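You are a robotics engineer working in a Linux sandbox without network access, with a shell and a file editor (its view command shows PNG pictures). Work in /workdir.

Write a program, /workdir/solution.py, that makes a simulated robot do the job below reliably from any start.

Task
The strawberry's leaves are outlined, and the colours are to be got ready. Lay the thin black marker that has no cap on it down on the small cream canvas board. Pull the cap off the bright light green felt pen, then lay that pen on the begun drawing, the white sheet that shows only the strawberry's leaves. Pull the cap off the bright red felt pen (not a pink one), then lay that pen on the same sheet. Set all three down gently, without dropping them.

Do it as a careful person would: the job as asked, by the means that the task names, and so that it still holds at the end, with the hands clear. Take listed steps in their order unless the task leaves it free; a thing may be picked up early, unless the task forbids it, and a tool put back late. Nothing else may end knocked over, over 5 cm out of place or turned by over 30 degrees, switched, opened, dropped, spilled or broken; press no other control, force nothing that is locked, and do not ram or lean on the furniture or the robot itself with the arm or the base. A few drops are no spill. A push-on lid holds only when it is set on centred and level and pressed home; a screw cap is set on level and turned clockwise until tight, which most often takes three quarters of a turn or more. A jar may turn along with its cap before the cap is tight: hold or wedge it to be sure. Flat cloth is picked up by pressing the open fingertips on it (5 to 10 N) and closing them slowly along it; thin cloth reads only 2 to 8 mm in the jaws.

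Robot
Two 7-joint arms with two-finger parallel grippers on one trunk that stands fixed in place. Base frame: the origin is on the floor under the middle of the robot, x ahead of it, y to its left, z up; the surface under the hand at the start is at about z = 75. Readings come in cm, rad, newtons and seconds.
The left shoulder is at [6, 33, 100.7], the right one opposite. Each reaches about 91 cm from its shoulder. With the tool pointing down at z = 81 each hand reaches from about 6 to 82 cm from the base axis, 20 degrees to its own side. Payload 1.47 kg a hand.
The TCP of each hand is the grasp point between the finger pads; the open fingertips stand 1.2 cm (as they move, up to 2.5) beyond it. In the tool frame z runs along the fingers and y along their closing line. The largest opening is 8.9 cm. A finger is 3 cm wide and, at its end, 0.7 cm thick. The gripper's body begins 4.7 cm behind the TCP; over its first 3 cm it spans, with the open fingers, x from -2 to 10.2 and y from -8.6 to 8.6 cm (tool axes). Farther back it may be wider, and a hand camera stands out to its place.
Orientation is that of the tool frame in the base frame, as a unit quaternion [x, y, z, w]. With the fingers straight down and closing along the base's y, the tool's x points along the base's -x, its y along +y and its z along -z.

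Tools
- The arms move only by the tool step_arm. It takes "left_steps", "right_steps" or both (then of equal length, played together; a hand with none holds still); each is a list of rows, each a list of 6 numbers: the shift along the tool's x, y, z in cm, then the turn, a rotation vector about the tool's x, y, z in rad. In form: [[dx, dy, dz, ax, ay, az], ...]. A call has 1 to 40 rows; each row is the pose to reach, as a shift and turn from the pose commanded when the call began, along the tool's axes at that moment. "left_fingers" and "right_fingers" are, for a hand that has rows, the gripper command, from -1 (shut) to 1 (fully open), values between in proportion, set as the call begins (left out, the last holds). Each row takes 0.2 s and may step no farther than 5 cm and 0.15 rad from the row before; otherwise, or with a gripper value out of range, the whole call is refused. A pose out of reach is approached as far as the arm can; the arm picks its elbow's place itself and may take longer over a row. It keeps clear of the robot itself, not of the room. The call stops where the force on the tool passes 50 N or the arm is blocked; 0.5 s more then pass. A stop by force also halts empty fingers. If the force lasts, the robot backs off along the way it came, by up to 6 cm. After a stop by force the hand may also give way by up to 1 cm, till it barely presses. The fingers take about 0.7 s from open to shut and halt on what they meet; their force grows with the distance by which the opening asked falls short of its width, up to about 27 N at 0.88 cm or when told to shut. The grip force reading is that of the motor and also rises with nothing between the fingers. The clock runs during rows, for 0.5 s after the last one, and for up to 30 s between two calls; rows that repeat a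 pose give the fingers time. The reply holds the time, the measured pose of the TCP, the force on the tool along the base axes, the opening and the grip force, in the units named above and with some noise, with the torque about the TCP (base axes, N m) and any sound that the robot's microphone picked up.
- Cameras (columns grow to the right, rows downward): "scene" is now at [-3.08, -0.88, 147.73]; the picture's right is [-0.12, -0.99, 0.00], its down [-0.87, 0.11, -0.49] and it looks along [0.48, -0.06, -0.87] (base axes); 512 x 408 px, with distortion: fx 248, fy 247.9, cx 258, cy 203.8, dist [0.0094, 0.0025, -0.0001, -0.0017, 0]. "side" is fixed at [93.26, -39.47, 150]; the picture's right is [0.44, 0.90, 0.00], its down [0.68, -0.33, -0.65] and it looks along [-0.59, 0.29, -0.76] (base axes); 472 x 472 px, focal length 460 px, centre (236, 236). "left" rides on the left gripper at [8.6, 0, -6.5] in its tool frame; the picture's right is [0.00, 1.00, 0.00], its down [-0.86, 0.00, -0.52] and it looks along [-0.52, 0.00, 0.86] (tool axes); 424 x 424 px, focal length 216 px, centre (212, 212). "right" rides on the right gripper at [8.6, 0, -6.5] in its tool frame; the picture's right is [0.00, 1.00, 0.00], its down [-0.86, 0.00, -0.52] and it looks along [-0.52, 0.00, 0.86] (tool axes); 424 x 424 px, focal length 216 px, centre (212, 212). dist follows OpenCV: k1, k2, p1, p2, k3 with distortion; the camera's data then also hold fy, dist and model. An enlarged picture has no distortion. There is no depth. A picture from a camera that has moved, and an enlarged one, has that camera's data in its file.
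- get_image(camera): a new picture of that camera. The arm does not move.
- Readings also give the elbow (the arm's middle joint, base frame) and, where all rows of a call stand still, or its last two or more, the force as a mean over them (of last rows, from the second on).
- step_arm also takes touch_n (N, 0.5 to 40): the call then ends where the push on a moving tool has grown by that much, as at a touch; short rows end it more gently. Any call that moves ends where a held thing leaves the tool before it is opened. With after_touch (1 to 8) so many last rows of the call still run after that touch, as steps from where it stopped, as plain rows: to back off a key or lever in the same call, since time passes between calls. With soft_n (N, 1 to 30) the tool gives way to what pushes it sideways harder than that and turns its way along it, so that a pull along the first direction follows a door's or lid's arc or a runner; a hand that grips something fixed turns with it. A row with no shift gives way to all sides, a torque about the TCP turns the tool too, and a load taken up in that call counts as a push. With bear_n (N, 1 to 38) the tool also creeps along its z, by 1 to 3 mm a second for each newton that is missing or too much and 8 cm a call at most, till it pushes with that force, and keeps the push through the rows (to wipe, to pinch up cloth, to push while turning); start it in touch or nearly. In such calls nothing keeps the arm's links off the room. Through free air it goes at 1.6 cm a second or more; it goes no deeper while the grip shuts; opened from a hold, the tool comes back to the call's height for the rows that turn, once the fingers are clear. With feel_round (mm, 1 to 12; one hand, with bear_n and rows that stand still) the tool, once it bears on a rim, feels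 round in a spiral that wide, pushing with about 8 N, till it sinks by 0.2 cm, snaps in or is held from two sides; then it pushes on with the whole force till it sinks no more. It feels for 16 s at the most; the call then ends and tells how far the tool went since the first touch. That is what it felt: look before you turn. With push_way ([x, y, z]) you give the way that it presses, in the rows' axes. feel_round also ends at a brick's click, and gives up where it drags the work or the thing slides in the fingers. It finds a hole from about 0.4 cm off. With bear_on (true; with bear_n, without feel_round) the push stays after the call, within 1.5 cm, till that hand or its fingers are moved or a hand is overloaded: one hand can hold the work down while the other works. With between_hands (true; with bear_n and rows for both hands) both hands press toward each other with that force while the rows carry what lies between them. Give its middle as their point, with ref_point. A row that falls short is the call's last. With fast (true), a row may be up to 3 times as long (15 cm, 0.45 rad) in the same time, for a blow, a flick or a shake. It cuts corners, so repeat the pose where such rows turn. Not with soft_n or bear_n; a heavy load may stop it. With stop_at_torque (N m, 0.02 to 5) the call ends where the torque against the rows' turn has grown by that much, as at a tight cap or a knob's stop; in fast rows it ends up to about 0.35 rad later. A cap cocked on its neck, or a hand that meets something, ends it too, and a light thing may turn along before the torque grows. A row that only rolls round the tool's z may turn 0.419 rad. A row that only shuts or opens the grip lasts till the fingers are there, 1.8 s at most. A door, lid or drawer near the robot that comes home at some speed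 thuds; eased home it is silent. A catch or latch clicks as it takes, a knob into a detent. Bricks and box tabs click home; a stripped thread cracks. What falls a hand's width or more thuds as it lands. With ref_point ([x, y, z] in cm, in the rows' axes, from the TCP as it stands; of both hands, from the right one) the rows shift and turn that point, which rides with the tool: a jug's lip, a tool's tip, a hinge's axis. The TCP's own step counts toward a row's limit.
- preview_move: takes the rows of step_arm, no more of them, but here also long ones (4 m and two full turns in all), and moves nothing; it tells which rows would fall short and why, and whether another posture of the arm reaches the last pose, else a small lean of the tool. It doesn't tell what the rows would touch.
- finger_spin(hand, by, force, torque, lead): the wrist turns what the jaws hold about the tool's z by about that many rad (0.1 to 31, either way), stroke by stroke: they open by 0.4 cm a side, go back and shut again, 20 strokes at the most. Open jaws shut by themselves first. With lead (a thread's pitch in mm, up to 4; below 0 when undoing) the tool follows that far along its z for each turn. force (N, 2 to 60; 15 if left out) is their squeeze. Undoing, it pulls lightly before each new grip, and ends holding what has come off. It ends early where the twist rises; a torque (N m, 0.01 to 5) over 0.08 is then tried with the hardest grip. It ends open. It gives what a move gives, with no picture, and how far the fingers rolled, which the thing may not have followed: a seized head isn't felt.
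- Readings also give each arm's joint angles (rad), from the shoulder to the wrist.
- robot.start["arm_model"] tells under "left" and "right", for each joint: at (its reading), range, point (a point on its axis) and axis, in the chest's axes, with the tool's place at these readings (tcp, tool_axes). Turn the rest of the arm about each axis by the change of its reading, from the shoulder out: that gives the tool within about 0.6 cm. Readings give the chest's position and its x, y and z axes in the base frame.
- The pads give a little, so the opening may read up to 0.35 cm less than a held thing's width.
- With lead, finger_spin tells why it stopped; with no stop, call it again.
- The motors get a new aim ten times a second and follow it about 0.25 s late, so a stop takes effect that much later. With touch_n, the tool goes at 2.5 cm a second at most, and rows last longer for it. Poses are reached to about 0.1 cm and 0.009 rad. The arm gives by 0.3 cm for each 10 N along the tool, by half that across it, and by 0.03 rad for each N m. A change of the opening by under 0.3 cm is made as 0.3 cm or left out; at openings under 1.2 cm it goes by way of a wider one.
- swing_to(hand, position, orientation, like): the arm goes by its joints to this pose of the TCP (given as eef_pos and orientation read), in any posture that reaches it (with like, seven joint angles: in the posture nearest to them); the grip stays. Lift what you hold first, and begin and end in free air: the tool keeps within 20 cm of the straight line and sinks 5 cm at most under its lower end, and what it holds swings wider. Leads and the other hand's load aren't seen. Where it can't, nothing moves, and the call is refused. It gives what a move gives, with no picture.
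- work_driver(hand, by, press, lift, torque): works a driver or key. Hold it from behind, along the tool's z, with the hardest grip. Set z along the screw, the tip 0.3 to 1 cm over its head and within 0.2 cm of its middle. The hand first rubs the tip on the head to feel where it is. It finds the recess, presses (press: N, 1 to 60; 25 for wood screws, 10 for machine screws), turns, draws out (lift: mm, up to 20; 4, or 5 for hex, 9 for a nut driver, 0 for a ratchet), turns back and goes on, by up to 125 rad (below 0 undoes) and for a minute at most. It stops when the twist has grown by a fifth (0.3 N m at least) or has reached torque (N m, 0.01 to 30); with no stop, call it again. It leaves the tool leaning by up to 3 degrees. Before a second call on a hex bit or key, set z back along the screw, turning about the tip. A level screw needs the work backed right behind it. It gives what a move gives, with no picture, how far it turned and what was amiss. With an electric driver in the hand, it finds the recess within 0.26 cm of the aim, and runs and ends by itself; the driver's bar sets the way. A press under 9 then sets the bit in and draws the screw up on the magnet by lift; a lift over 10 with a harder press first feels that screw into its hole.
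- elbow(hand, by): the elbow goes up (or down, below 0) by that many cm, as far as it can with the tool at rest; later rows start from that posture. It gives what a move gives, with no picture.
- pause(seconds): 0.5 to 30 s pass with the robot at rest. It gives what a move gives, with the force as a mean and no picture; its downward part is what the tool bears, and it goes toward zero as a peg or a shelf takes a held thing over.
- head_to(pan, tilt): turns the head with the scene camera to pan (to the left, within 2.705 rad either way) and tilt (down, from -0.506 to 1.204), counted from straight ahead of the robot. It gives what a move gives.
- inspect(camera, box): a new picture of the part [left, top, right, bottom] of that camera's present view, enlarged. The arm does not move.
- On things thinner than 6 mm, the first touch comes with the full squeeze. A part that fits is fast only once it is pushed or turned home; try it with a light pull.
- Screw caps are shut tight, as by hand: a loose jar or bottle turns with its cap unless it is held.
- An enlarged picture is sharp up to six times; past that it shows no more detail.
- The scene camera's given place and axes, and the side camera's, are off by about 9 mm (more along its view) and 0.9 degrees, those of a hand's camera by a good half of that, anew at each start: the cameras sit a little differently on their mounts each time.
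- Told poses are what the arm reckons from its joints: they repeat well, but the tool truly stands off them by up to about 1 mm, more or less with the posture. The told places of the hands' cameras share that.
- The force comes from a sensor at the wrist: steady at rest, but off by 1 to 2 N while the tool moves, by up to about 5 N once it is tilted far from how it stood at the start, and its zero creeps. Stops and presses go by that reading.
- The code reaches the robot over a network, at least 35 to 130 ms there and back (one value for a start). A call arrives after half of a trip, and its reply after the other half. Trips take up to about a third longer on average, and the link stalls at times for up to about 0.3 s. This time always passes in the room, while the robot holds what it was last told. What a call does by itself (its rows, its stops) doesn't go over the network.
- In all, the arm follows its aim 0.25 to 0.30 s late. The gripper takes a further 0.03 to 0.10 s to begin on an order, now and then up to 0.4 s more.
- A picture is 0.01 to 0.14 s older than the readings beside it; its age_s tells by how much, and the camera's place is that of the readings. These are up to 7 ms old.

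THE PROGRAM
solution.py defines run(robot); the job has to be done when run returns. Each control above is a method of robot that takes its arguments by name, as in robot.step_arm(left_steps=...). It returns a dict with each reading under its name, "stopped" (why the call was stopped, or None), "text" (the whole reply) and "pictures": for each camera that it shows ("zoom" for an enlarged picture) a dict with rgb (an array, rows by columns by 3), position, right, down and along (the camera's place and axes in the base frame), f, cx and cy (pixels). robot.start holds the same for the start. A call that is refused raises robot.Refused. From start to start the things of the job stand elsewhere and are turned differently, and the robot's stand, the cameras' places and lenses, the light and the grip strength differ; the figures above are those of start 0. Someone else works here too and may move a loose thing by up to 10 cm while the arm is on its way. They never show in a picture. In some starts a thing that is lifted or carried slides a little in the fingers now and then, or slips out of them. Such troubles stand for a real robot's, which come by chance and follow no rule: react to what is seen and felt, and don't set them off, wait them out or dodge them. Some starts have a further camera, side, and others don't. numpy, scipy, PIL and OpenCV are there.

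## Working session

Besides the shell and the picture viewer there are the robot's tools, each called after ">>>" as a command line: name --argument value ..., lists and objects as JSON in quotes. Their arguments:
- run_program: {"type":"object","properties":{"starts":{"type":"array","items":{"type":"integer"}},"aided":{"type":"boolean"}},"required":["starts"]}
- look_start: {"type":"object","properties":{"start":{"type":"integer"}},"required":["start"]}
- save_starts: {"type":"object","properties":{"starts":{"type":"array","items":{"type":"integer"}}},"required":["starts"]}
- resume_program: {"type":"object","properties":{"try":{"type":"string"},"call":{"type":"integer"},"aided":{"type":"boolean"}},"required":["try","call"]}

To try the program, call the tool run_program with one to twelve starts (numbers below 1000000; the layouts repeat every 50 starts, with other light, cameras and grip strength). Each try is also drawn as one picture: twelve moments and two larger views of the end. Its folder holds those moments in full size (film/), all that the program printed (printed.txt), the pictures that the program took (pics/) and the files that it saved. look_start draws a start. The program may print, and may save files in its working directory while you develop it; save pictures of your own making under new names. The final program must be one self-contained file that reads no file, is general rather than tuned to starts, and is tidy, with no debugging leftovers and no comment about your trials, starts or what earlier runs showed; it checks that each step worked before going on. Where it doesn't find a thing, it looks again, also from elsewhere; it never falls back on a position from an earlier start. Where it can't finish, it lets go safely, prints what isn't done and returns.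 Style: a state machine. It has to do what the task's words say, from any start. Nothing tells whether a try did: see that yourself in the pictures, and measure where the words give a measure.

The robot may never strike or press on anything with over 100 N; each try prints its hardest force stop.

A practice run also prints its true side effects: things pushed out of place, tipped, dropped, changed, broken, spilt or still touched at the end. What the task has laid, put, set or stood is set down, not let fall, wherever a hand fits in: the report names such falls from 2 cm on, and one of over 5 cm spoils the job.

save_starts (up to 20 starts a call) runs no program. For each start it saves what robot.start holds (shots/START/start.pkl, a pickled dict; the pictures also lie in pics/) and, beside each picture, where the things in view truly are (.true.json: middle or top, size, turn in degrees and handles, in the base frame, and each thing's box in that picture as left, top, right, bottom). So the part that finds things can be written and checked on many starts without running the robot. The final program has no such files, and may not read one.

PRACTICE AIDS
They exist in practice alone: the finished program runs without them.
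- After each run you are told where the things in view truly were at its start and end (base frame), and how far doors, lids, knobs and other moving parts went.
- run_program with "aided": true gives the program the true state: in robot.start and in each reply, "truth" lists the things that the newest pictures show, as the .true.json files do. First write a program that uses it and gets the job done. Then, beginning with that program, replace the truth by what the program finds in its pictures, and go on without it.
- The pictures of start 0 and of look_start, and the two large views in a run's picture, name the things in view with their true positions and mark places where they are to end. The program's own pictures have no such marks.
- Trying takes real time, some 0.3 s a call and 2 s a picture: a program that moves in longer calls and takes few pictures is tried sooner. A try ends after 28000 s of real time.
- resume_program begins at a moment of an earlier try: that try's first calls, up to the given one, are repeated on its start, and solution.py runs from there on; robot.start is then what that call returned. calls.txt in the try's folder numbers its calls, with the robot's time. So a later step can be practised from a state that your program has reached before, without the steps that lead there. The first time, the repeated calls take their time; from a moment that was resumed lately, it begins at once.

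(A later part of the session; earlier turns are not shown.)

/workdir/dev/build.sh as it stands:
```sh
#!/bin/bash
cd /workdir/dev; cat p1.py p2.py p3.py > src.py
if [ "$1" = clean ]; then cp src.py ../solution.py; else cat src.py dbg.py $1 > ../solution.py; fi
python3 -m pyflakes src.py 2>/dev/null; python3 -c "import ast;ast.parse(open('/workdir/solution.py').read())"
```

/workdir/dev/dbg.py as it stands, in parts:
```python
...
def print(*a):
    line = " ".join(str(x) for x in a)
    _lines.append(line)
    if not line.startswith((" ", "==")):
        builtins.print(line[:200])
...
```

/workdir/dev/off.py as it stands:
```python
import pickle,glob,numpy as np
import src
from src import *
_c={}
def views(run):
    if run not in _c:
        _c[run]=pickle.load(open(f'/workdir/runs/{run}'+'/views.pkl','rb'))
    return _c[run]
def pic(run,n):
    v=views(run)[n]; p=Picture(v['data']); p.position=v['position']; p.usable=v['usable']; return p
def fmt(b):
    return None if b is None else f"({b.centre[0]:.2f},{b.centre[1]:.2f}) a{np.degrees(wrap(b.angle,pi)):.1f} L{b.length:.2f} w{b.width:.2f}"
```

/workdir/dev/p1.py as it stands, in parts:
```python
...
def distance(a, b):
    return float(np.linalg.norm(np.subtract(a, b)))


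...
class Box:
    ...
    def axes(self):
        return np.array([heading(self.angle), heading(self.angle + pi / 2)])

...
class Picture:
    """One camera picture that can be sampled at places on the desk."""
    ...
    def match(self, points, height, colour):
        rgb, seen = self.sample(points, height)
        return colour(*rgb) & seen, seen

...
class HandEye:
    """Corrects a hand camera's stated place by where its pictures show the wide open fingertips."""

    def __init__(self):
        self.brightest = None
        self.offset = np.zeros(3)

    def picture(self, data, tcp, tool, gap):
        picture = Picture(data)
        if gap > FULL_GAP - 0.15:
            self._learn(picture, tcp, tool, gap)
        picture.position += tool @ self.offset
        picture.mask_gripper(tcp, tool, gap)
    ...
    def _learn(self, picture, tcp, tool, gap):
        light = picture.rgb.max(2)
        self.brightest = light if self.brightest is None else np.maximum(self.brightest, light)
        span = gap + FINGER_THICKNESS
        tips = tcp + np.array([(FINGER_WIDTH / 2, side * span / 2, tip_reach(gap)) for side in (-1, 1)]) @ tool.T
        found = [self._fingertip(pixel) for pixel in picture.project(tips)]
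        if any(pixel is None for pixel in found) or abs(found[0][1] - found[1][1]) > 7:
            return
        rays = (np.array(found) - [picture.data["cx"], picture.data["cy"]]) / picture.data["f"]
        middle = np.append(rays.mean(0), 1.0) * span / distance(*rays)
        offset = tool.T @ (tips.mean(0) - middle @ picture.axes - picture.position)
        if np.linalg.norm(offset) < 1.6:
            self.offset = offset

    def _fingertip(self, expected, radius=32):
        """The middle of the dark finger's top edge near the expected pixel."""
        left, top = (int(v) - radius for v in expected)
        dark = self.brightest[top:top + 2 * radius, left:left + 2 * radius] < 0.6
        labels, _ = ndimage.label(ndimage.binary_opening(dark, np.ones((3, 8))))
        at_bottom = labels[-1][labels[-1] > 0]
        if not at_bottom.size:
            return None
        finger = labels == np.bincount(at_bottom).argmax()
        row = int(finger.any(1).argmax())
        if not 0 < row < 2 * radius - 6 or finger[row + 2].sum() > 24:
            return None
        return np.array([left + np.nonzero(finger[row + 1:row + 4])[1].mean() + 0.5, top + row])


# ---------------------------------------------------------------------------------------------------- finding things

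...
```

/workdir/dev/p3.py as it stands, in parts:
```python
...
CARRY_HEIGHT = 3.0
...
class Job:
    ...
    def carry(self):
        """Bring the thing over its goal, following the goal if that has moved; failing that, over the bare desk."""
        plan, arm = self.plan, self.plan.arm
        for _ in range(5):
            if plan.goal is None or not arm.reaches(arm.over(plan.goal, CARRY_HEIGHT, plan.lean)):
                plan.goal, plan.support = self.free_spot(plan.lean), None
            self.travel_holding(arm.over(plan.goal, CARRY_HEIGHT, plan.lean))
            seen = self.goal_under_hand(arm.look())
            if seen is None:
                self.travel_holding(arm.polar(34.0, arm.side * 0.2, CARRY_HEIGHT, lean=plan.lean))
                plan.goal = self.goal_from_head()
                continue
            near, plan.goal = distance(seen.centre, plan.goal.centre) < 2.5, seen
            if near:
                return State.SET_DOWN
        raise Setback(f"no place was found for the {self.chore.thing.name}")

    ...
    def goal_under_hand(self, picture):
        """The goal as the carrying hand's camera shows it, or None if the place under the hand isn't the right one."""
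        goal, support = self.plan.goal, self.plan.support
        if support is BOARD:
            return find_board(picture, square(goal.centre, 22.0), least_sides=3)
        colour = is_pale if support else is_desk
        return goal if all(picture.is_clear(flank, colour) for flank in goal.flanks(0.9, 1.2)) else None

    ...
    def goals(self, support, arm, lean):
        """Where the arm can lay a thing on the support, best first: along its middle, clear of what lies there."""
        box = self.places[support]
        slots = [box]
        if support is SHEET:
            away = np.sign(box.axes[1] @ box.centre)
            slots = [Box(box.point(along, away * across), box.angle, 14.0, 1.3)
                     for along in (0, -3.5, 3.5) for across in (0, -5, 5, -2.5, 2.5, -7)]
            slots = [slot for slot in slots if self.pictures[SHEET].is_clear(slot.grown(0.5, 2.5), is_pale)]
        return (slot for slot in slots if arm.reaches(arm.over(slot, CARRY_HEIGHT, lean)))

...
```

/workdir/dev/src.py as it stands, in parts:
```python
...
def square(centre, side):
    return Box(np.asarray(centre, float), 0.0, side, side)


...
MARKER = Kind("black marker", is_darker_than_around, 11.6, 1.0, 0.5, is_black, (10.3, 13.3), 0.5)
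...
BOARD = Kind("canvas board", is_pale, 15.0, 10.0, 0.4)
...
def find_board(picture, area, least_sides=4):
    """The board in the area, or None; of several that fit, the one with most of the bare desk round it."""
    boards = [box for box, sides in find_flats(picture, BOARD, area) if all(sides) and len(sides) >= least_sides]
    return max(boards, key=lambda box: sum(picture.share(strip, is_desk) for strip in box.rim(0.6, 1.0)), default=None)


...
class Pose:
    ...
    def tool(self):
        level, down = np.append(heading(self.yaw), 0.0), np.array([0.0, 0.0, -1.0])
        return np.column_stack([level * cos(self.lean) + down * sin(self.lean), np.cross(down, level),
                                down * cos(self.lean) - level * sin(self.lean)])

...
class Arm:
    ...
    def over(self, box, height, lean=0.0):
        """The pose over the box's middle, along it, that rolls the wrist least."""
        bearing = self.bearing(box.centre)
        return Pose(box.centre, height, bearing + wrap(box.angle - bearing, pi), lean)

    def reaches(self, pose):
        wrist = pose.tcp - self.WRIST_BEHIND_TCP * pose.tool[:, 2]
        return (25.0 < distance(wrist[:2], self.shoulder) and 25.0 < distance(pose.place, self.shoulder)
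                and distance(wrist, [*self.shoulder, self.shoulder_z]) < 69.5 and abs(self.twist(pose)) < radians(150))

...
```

View /workdir/dev/m.png

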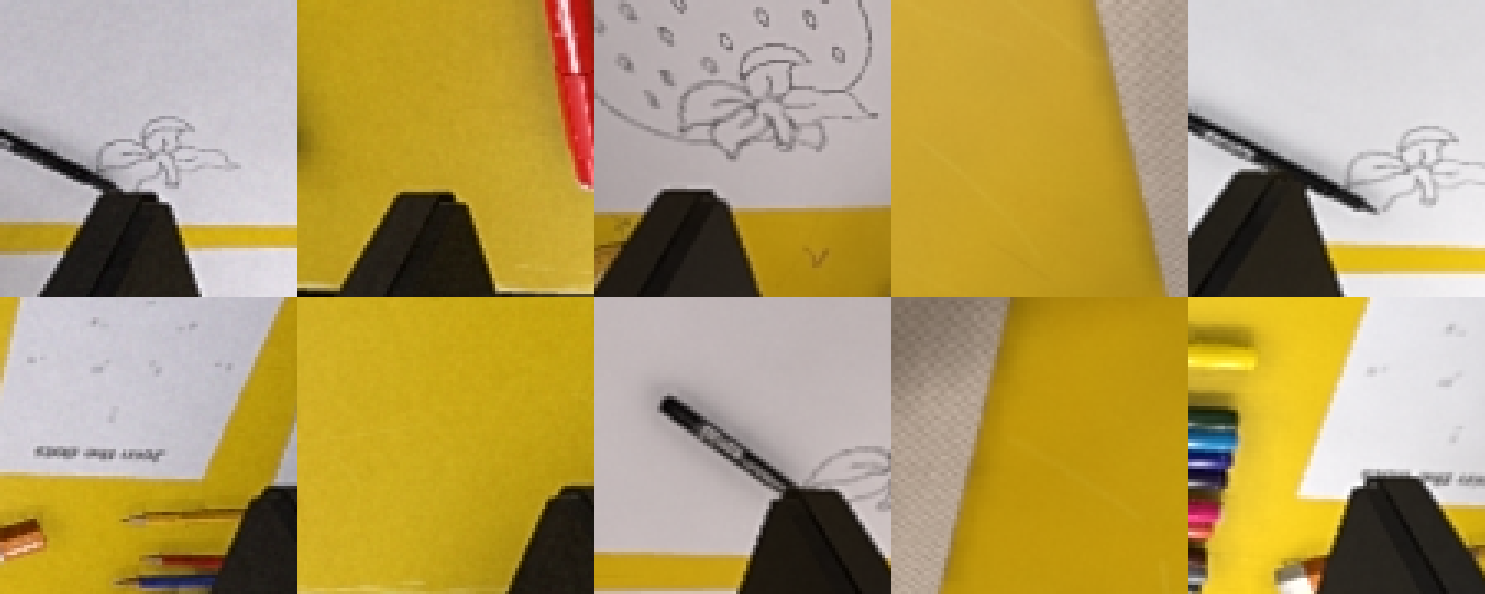

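```bash
cd /workdir/dev && python3 - <<'E'
import re
s=open('p1.py').read()
old=s[s.index("    def _fingertip(self"):s.index("# ---------------------------------------------------------------------------------------------------- finding things")]
new='''    def _fingertip(self, expected, across=64, down=44):
        """The middle of the dark finger's top edge near the expected pixel."""
        left, top = int(expected[0]) - across, int(expected[1]) - down
        dark = self.brightest[top:top + 2 * down, left:left + 2 * across] < 0.6
        labels, _ = ndimage.label(ndimage.binary_opening(dark, np.ones((3, 8))))
        at_bottom = labels[-1][labels[-1] > 0]
        if not at_bottom.size:
            return None
        finger = labels == np.bincount(at_bottom).argmax()
        row = int(finger.any(1).argmax())
        if not 0 < row < 2 * down - 6 or finger[row + 2].sum() > 28:
            return None
        return np.array([left + np.nonzero(finger[row + 1:row + 4])[1].mean() + 0.5, top + row])


'''
s=s.replace(old,new).replace("if np.linalg.norm(offset) < 1.6:","if np.linalg.norm(offset) < self.GREATEST_ERROR:")
s=s.replace('''show the wide open fingertips."""

    def __init__''','''show the wide open fingertips."""
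    GREATEST_ERROR = 3.0

    def __init__''')
open('p1.py','w').write(s)
E
./build.sh; cat > t5.py <<'E'
from off import *
import os,re,sys
from multiprocessing import Pool
cv2.setNumThreads(1)
CAM=np.array([8.6,0,-6.5]); R=np.array([[0,1,0],[-0.857,0,-0.515],[-0.515,0,0.857]])
def job(run):
    V=views(run); log=open(f'../runs/{run}/log.txt').read().split('\n')
    arm={0:'r',1:'l'}; last=None; gap={}
    for l in log:
        m=re.match(r'\s+[\d.]+ (step_|swing) (\w) .*gap ([\d.]+)',l)
        if m: last=m.group(2); g=float(m.group(3))
        m=re.match(r'\s+pic(\d+) rod',l)
        if m and V[int(m.group(1))]['data']['rgb'].shape[0]==424 and g>8.7: arm[int(m.group(1))]=last
    out=[]
    for a in 'rl':
        eye=HandEye(); seq=[]
        for n in sorted(k for k in arm if arm[k]==a):
            p=Picture(V[n]['data']); tool=p.axes.T@R
            u,_,vt=np.linalg.svd(tool); tool=u@vt
            eye.offset=np.zeros(3)
            eye._learn(p,p.position-tool@CAM,tool,8.87)
            seq.append(np.round(eye.offset,2))
        fin=seq[-1]
        out.append(f"{a} {fin.tolist()} "+''.join('-' if not s.any() else ('.' if distance(s,fin)<.15 else f'({distance(s,fin):.1f})') for s in seq))
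    return f"{run:12s} {out[0]:45s} {out[1]}"
if __name__=='__main__':
    runs=[r for r in sorted(os.listdir('../runs')) if r[:3] in sys.argv[1:]]
    with Pool(os.cpu_count()) as P:
        for r in P.imap(job,runs): print(r)
E
python3 t5.py 009 010 011 012
```

```text
multiprocessing.pool.RemoteTraceback: 
"""
Traceback (most recent call last):
  File "/workdir/dev/t5.py", line 7, in job
    V=views(run); log=open(f'../runs/{run}/log.txt').read().split('\n')
                      ~~~~^^^^^^^^^^^^^^^^^^^^^^^^^^
FileNotFoundError: [Errno 2] No such file or directory: '../runs/009_start1/log.txt'
"""

The above exception was the direct cause of the following exception:

Traceback (most recent call last):
  File "/workdir/dev/t5.py", line 29, in <module>
    for r in P.imap(job,runs): print(r)
             ~~~~~~^^^^^^^^^^
FileNotFoundError: [Errno 2] No such file or directory: '../runs/009_start1/log.txt'
```

```bash
cd /workdir/dev && python3 t5.py 010 011 012
```

```text
010_start0   r [-0.44, -0.31, 0.01] .......                l [0.15, 0.25, -0.15] .
010_start3   r [0.08, 0.33, -0.59] ......                  l [-0.19, -0.21, 0.28] .
010_start4   r [-0.43, -0.72, -0.28] .......               l [0.0, 0.0, 0.0] -
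010_start5   r [-0.49, 0.42, 0.28] .......                 l [-0.53, 0.2, 0.05] .
010_start6   r [-0.02, 0.16, 0.27] ............................... l [0.08, -0.32, -0.62] ....................
010_start7   r [-0.08, 0.43, -0.15] ......                 l [-0.73, -0.79, 0.93] .
010_start8   r [-0.08, -0.25, -0.22] .......               l [-0.15, 0.08, 0.17] .
010_start9   r [0.32, 0.0, 0.37] ......                    l [0.69, -0.38, 0.27] .
011_start10  r [-0.26, 0.03, 0.32] .................       l [-0.64, -0.02, 0.41] .
011_start11  r [0.02, 0.02, -0.4] ......                   l [-0.18, -0.14, 0.27] .
011_start12  r [-0.54, -0.08, 1.58] -.....                 l [-0.17, 0.11, 1.12] .
011_start13  r [-0.32, -0.25, 0.39] ......                 l [-0.88, 0.51, 0.42] .
011_start14  r [-0.48, -0.25, 0.17] ......                 l [0.07, -0.17, 1.01] .
011_start15  r [-0.77, 0.77, 0.96] .......                 l [0.0, 0.0, 0.0] -
011_start16  r [0.86, 0.19, -0.59] ......                  l [0.43, -0.13, 0.16] .
011_start17  r [0.31, -0.12, 0.09] ......                  l [0.1, -0.43, 0.34] .
011_start18  r [-0.69, 0.32, 0.21] .........               l [-0.61, 0.1, 1.32] .
011_start19  r [-0.66, 0.26, 0.24] ......                  l [0.0, 0.0, 0.0] -
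012_start10  r [-0.33, 0.02, 0.33] ......                  l [-0.64, -0.02, 0.41] .
012_start20  r [-0.02, -0.48, -0.62] .........             l [-0.2, 0.23, 0.95] .
012_start22  r [-0.15, 0.09, 0.46] ......                  l [-0.75, 0.01, 0.03] .
012_start23  r [0.48, -0.07, -0.33] .......                l [0.18, -0.2, -0.3] .
012_start24  r [-0.54, 0.18, 0.62] ......                  l [0.42, 0.53, -0.48] .
012_start25  r [-0.38, -0.3, 0.39] ......                  l [-0.16, -0.43, 0.11] .
012_start26  r [0.24, 0.1, 0.76] .......                   l [-0.32, 0.06, 0.32] .
012_start27  r [-0.66, -0.11, 1.09] ......                 l [-0.89, -0.73, 1.91] ...
012_start28  r [-0.31, 0.23, 0.76] ......                  l [0.4, -0.17, 0.13] .
012_start29  r [-0.11, -0.42, 0.09] .......                l [-0.16, 0.58, 0.64] .
```

```bash
cd /workdir/dev && python3 - <<'E'
s=open('t5.py').read()
s=s.replace("    out=[]\n","""    for n,v in enumerate(V):
        if n not in arm and v['data']['rgb'].shape[0]==424 and v['usable'][330,212] and v['usable'][400,212]: arm[n]='l'
    out=[]
""")
open('t5.py','w').write(s)
E
python3 t5.py 010 011 012
```

```text
010_start0   r [-0.44, -0.31, 0.01] .......                l [0.15, 0.25, -0.15] .
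010_start3   r [0.08, 0.33, -0.59] ......                  l [-0.19, -0.21, 0.28] .
010_start4   r [-0.43, -0.72, -0.28] .......               l [-0.29, 0.34, 1.01] -..
010_start5   r [-0.49, 0.42, 0.28] .......                 l [-0.53, 0.2, 0.05] .
010_start6   r [-0.02, 0.16, 0.27] ............................... l [0.08, -0.32, -0.62] ....................
010_start7   r [-0.08, 0.43, -0.15] ......                 l [-0.73, -0.79, 0.93] .
010_start8   r [-0.08, -0.25, -0.22] .......               l [-0.15, 0.08, 0.17] .
010_start9   r [0.32, 0.0, 0.37] ......                    l [0.69, -0.38, 0.27] .
011_start10  r [-0.26, 0.03, 0.32] .................       l [-0.64, -0.02, 0.41] .
011_start11  r [0.02, 0.02, -0.4] ......                   l [-0.18, -0.14, 0.27] .
011_start12  r [-0.54, -0.08, 1.58] -.....                 l [-0.17, 0.11, 1.12] ...
011_start13  r [-0.32, -0.25, 0.39] ......                 l [-0.88, 0.51, 0.42] .
011_start14  r [-0.48, -0.25, 0.17] ......                 l [0.07, -0.17, 1.01] ...
011_start15  r [-0.77, 0.77, 0.96] .......                 l [0.0, 0.0, 0.0] -
011_start16  r [0.86, 0.19, -0.59] ......                  l [0.43, -0.13, 0.16] .
011_start17  r [0.31, -0.12, 0.09] ......                  l [0.1, -0.43, 0.34] .
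011_start18  r [-0.69, 0.32, 0.21] .........               l [-0.69, 0.23, 1.51] (0.2).....
011_start19  r [-0.66, 0.26, 0.24] ......                  l [-0.47, 0.33, 0.86] -....
012_start10  r [-0.33, 0.02, 0.33] ......                  l [-0.64, -0.02, 0.41] .
012_start20  r [-0.02, -0.48, -0.62] .........             l [-0.17, 0.24, 0.95] ...
012_start22  r [-0.15, 0.09, 0.46] ......                  l [-0.75, 0.01, 0.03] .
012_start23  r [0.48, -0.07, -0.33] .......                l [0.18, -0.2, -0.3] .
012_start24  r [-0.54, 0.18, 0.62] ......                  l [0.42, 0.53, -0.48] .
012_start25  r [-0.38, -0.3, 0.39] ......                  l [-0.16, -0.43, 0.11] .
012_start26  r [0.24, 0.1, 0.76] .......                   l [-0.32, 0.06, 0.32] .
012_start27  r [-0.66, -0.11, 1.09] ......                 l [-0.89, -0.73, 1.91] ...
012_start28  r [-0.31, 0.23, 0.76] ......                  l [0.4, -0.17, 0.13] .
012_start29  r [-0.11, -0.42, 0.09] .......                l [-0.16, 0.58, 0.64] .
```

```bash
cd /workdir/dev && sed -i "s/v\['usable'\]\[330,212\] and v\['usable'\]\[400,212\]/v['usable'][300,170:255].all()/" t5.py && python3 t5.py 010 011 012
```

```text
010_start0   r [-0.44, -0.31, 0.01] .......                l [0.15, 0.25, -0.15] ...
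010_start3   r [0.08, 0.33, -0.59] ......                  l [-0.12, -0.22, 0.24] ...
010_start4   r [-0.43, -0.72, -0.28] .......               l [-0.29, 0.34, 1.01] -..
010_start5   r [-0.49, 0.42, 0.28] .......                 l [0.03, -0.15, -0.5] (0.9)..
010_start6   r [-0.02, 0.16, 0.27] ............................... l [0.08, -0.32, -0.62] ......................
010_start7   r [-0.08, 0.43, -0.15] ......                 l [-0.73, -0.79, 0.92] ...
010_start8   r [-0.08, -0.25, -0.22] .......               l [-0.16, 0.07, 0.18] ...
010_start9   r [0.32, 0.0, 0.37] ......                    l [0.59, -0.28, 0.46] (0.2)..
011_start10  r [-0.26, 0.03, 0.32] .................       l [-0.64, -0.02, 0.41] ...
011_start11  r [0.02, 0.02, -0.4] ......                   l [-0.17, -0.14, 0.26] ...
011_start12  r [-0.54, -0.08, 1.58] -.....                 l [-0.17, 0.11, 1.12] ...
011_start13  r [-0.32, -0.25, 0.39] ......                 l [-0.3, 0.16, -0.12] (0.9)..
011_start14  r [-0.48, -0.25, 0.17] ......                 l [0.07, -0.17, 1.01] ...
011_start15  r [-0.77, 0.77, 0.96] .......                 l [-0.76, 0.11, 1.55] -..
011_start16  r [0.86, 0.19, -0.59] ......                  l [0.46, -0.14, 0.17] ...
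011_start17  r [0.31, -0.12, 0.09] ......                  l [0.1, -0.44, 0.34] ...
011_start18  r [-0.69, 0.32, 0.21] .........               l [-0.67, 0.25, 1.48] (0.2)(0.3)(0.3)(0.3)(0.3).....
011_start19  r [-0.66, 0.26, 0.24] ......                  l [-0.47, 0.33, 0.86] -....(0.2)....
012_start10  r [-0.33, 0.02, 0.33] ......                  l [-0.64, -0.02, 0.41] ...
012_start20  r [-0.02, -0.48, -0.62] .........             l [-0.17, 0.24, 0.95] ...
012_start22  r [-0.15, 0.09, 0.46] ......                  l [-0.76, 0.0, 0.04] ...
012_start23  r [0.48, -0.07, -0.33] .......                l [0.19, -0.2, -0.3] ...
012_start24  r [-0.54, 0.18, 0.62] ......                  l [0.42, 0.53, -0.48] ...
012_start25  r [-0.38, -0.3, 0.39] ......                  l [-0.15, -0.42, 0.1] ...
012_start26  r [0.24, 0.1, 0.76] .......                   l [-0.32, 0.06, 0.32] ...
012_start27  r [-0.66, -0.11, 1.09] ......                 l [-0.89, -0.73, 1.91] .....
012_start28  r [-0.31, 0.23, 0.76] ......                  l [0.51, -0.24, 0.02] (0.2)..
012_start29  r [-0.11, -0.42, 0.09] .......                l [-0.09, 0.57, 0.65] ...
```

```bash
cd /workdir/dev && python3 - <<'E'
s=open('p3.py').read()
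s=s.replace('''        for _ in range(5):
            if plan.goal is None or not arm.reaches(arm.over(plan.goal, CARRY_HEIGHT, plan.lean)):
''','''        for attempt in range(6):
            if attempt > 2 or plan.goal is None or not arm.reaches(arm.over(plan.goal, CARRY_HEIGHT, plan.lean)):
''')
s=s.replace('''        if support is BOARD:
            return find_board(picture, square(goal.centre, 22.0), least_sides=3)
''','''        board = find_board(picture, square(goal.centre, 22.0), least_sides=3) if support is BOARD else None
        if board is not None:
            return replace(goal, centre=board.centre, angle=board.angle)
''')
s=s.replace('''        slots = [box]
''','''        slots = [replace(box, length=MARKER.length, width=MARKER.width)]
''')
open('p3.py','w').write(s)
E
./build.sh
```

```text
(no output)
```

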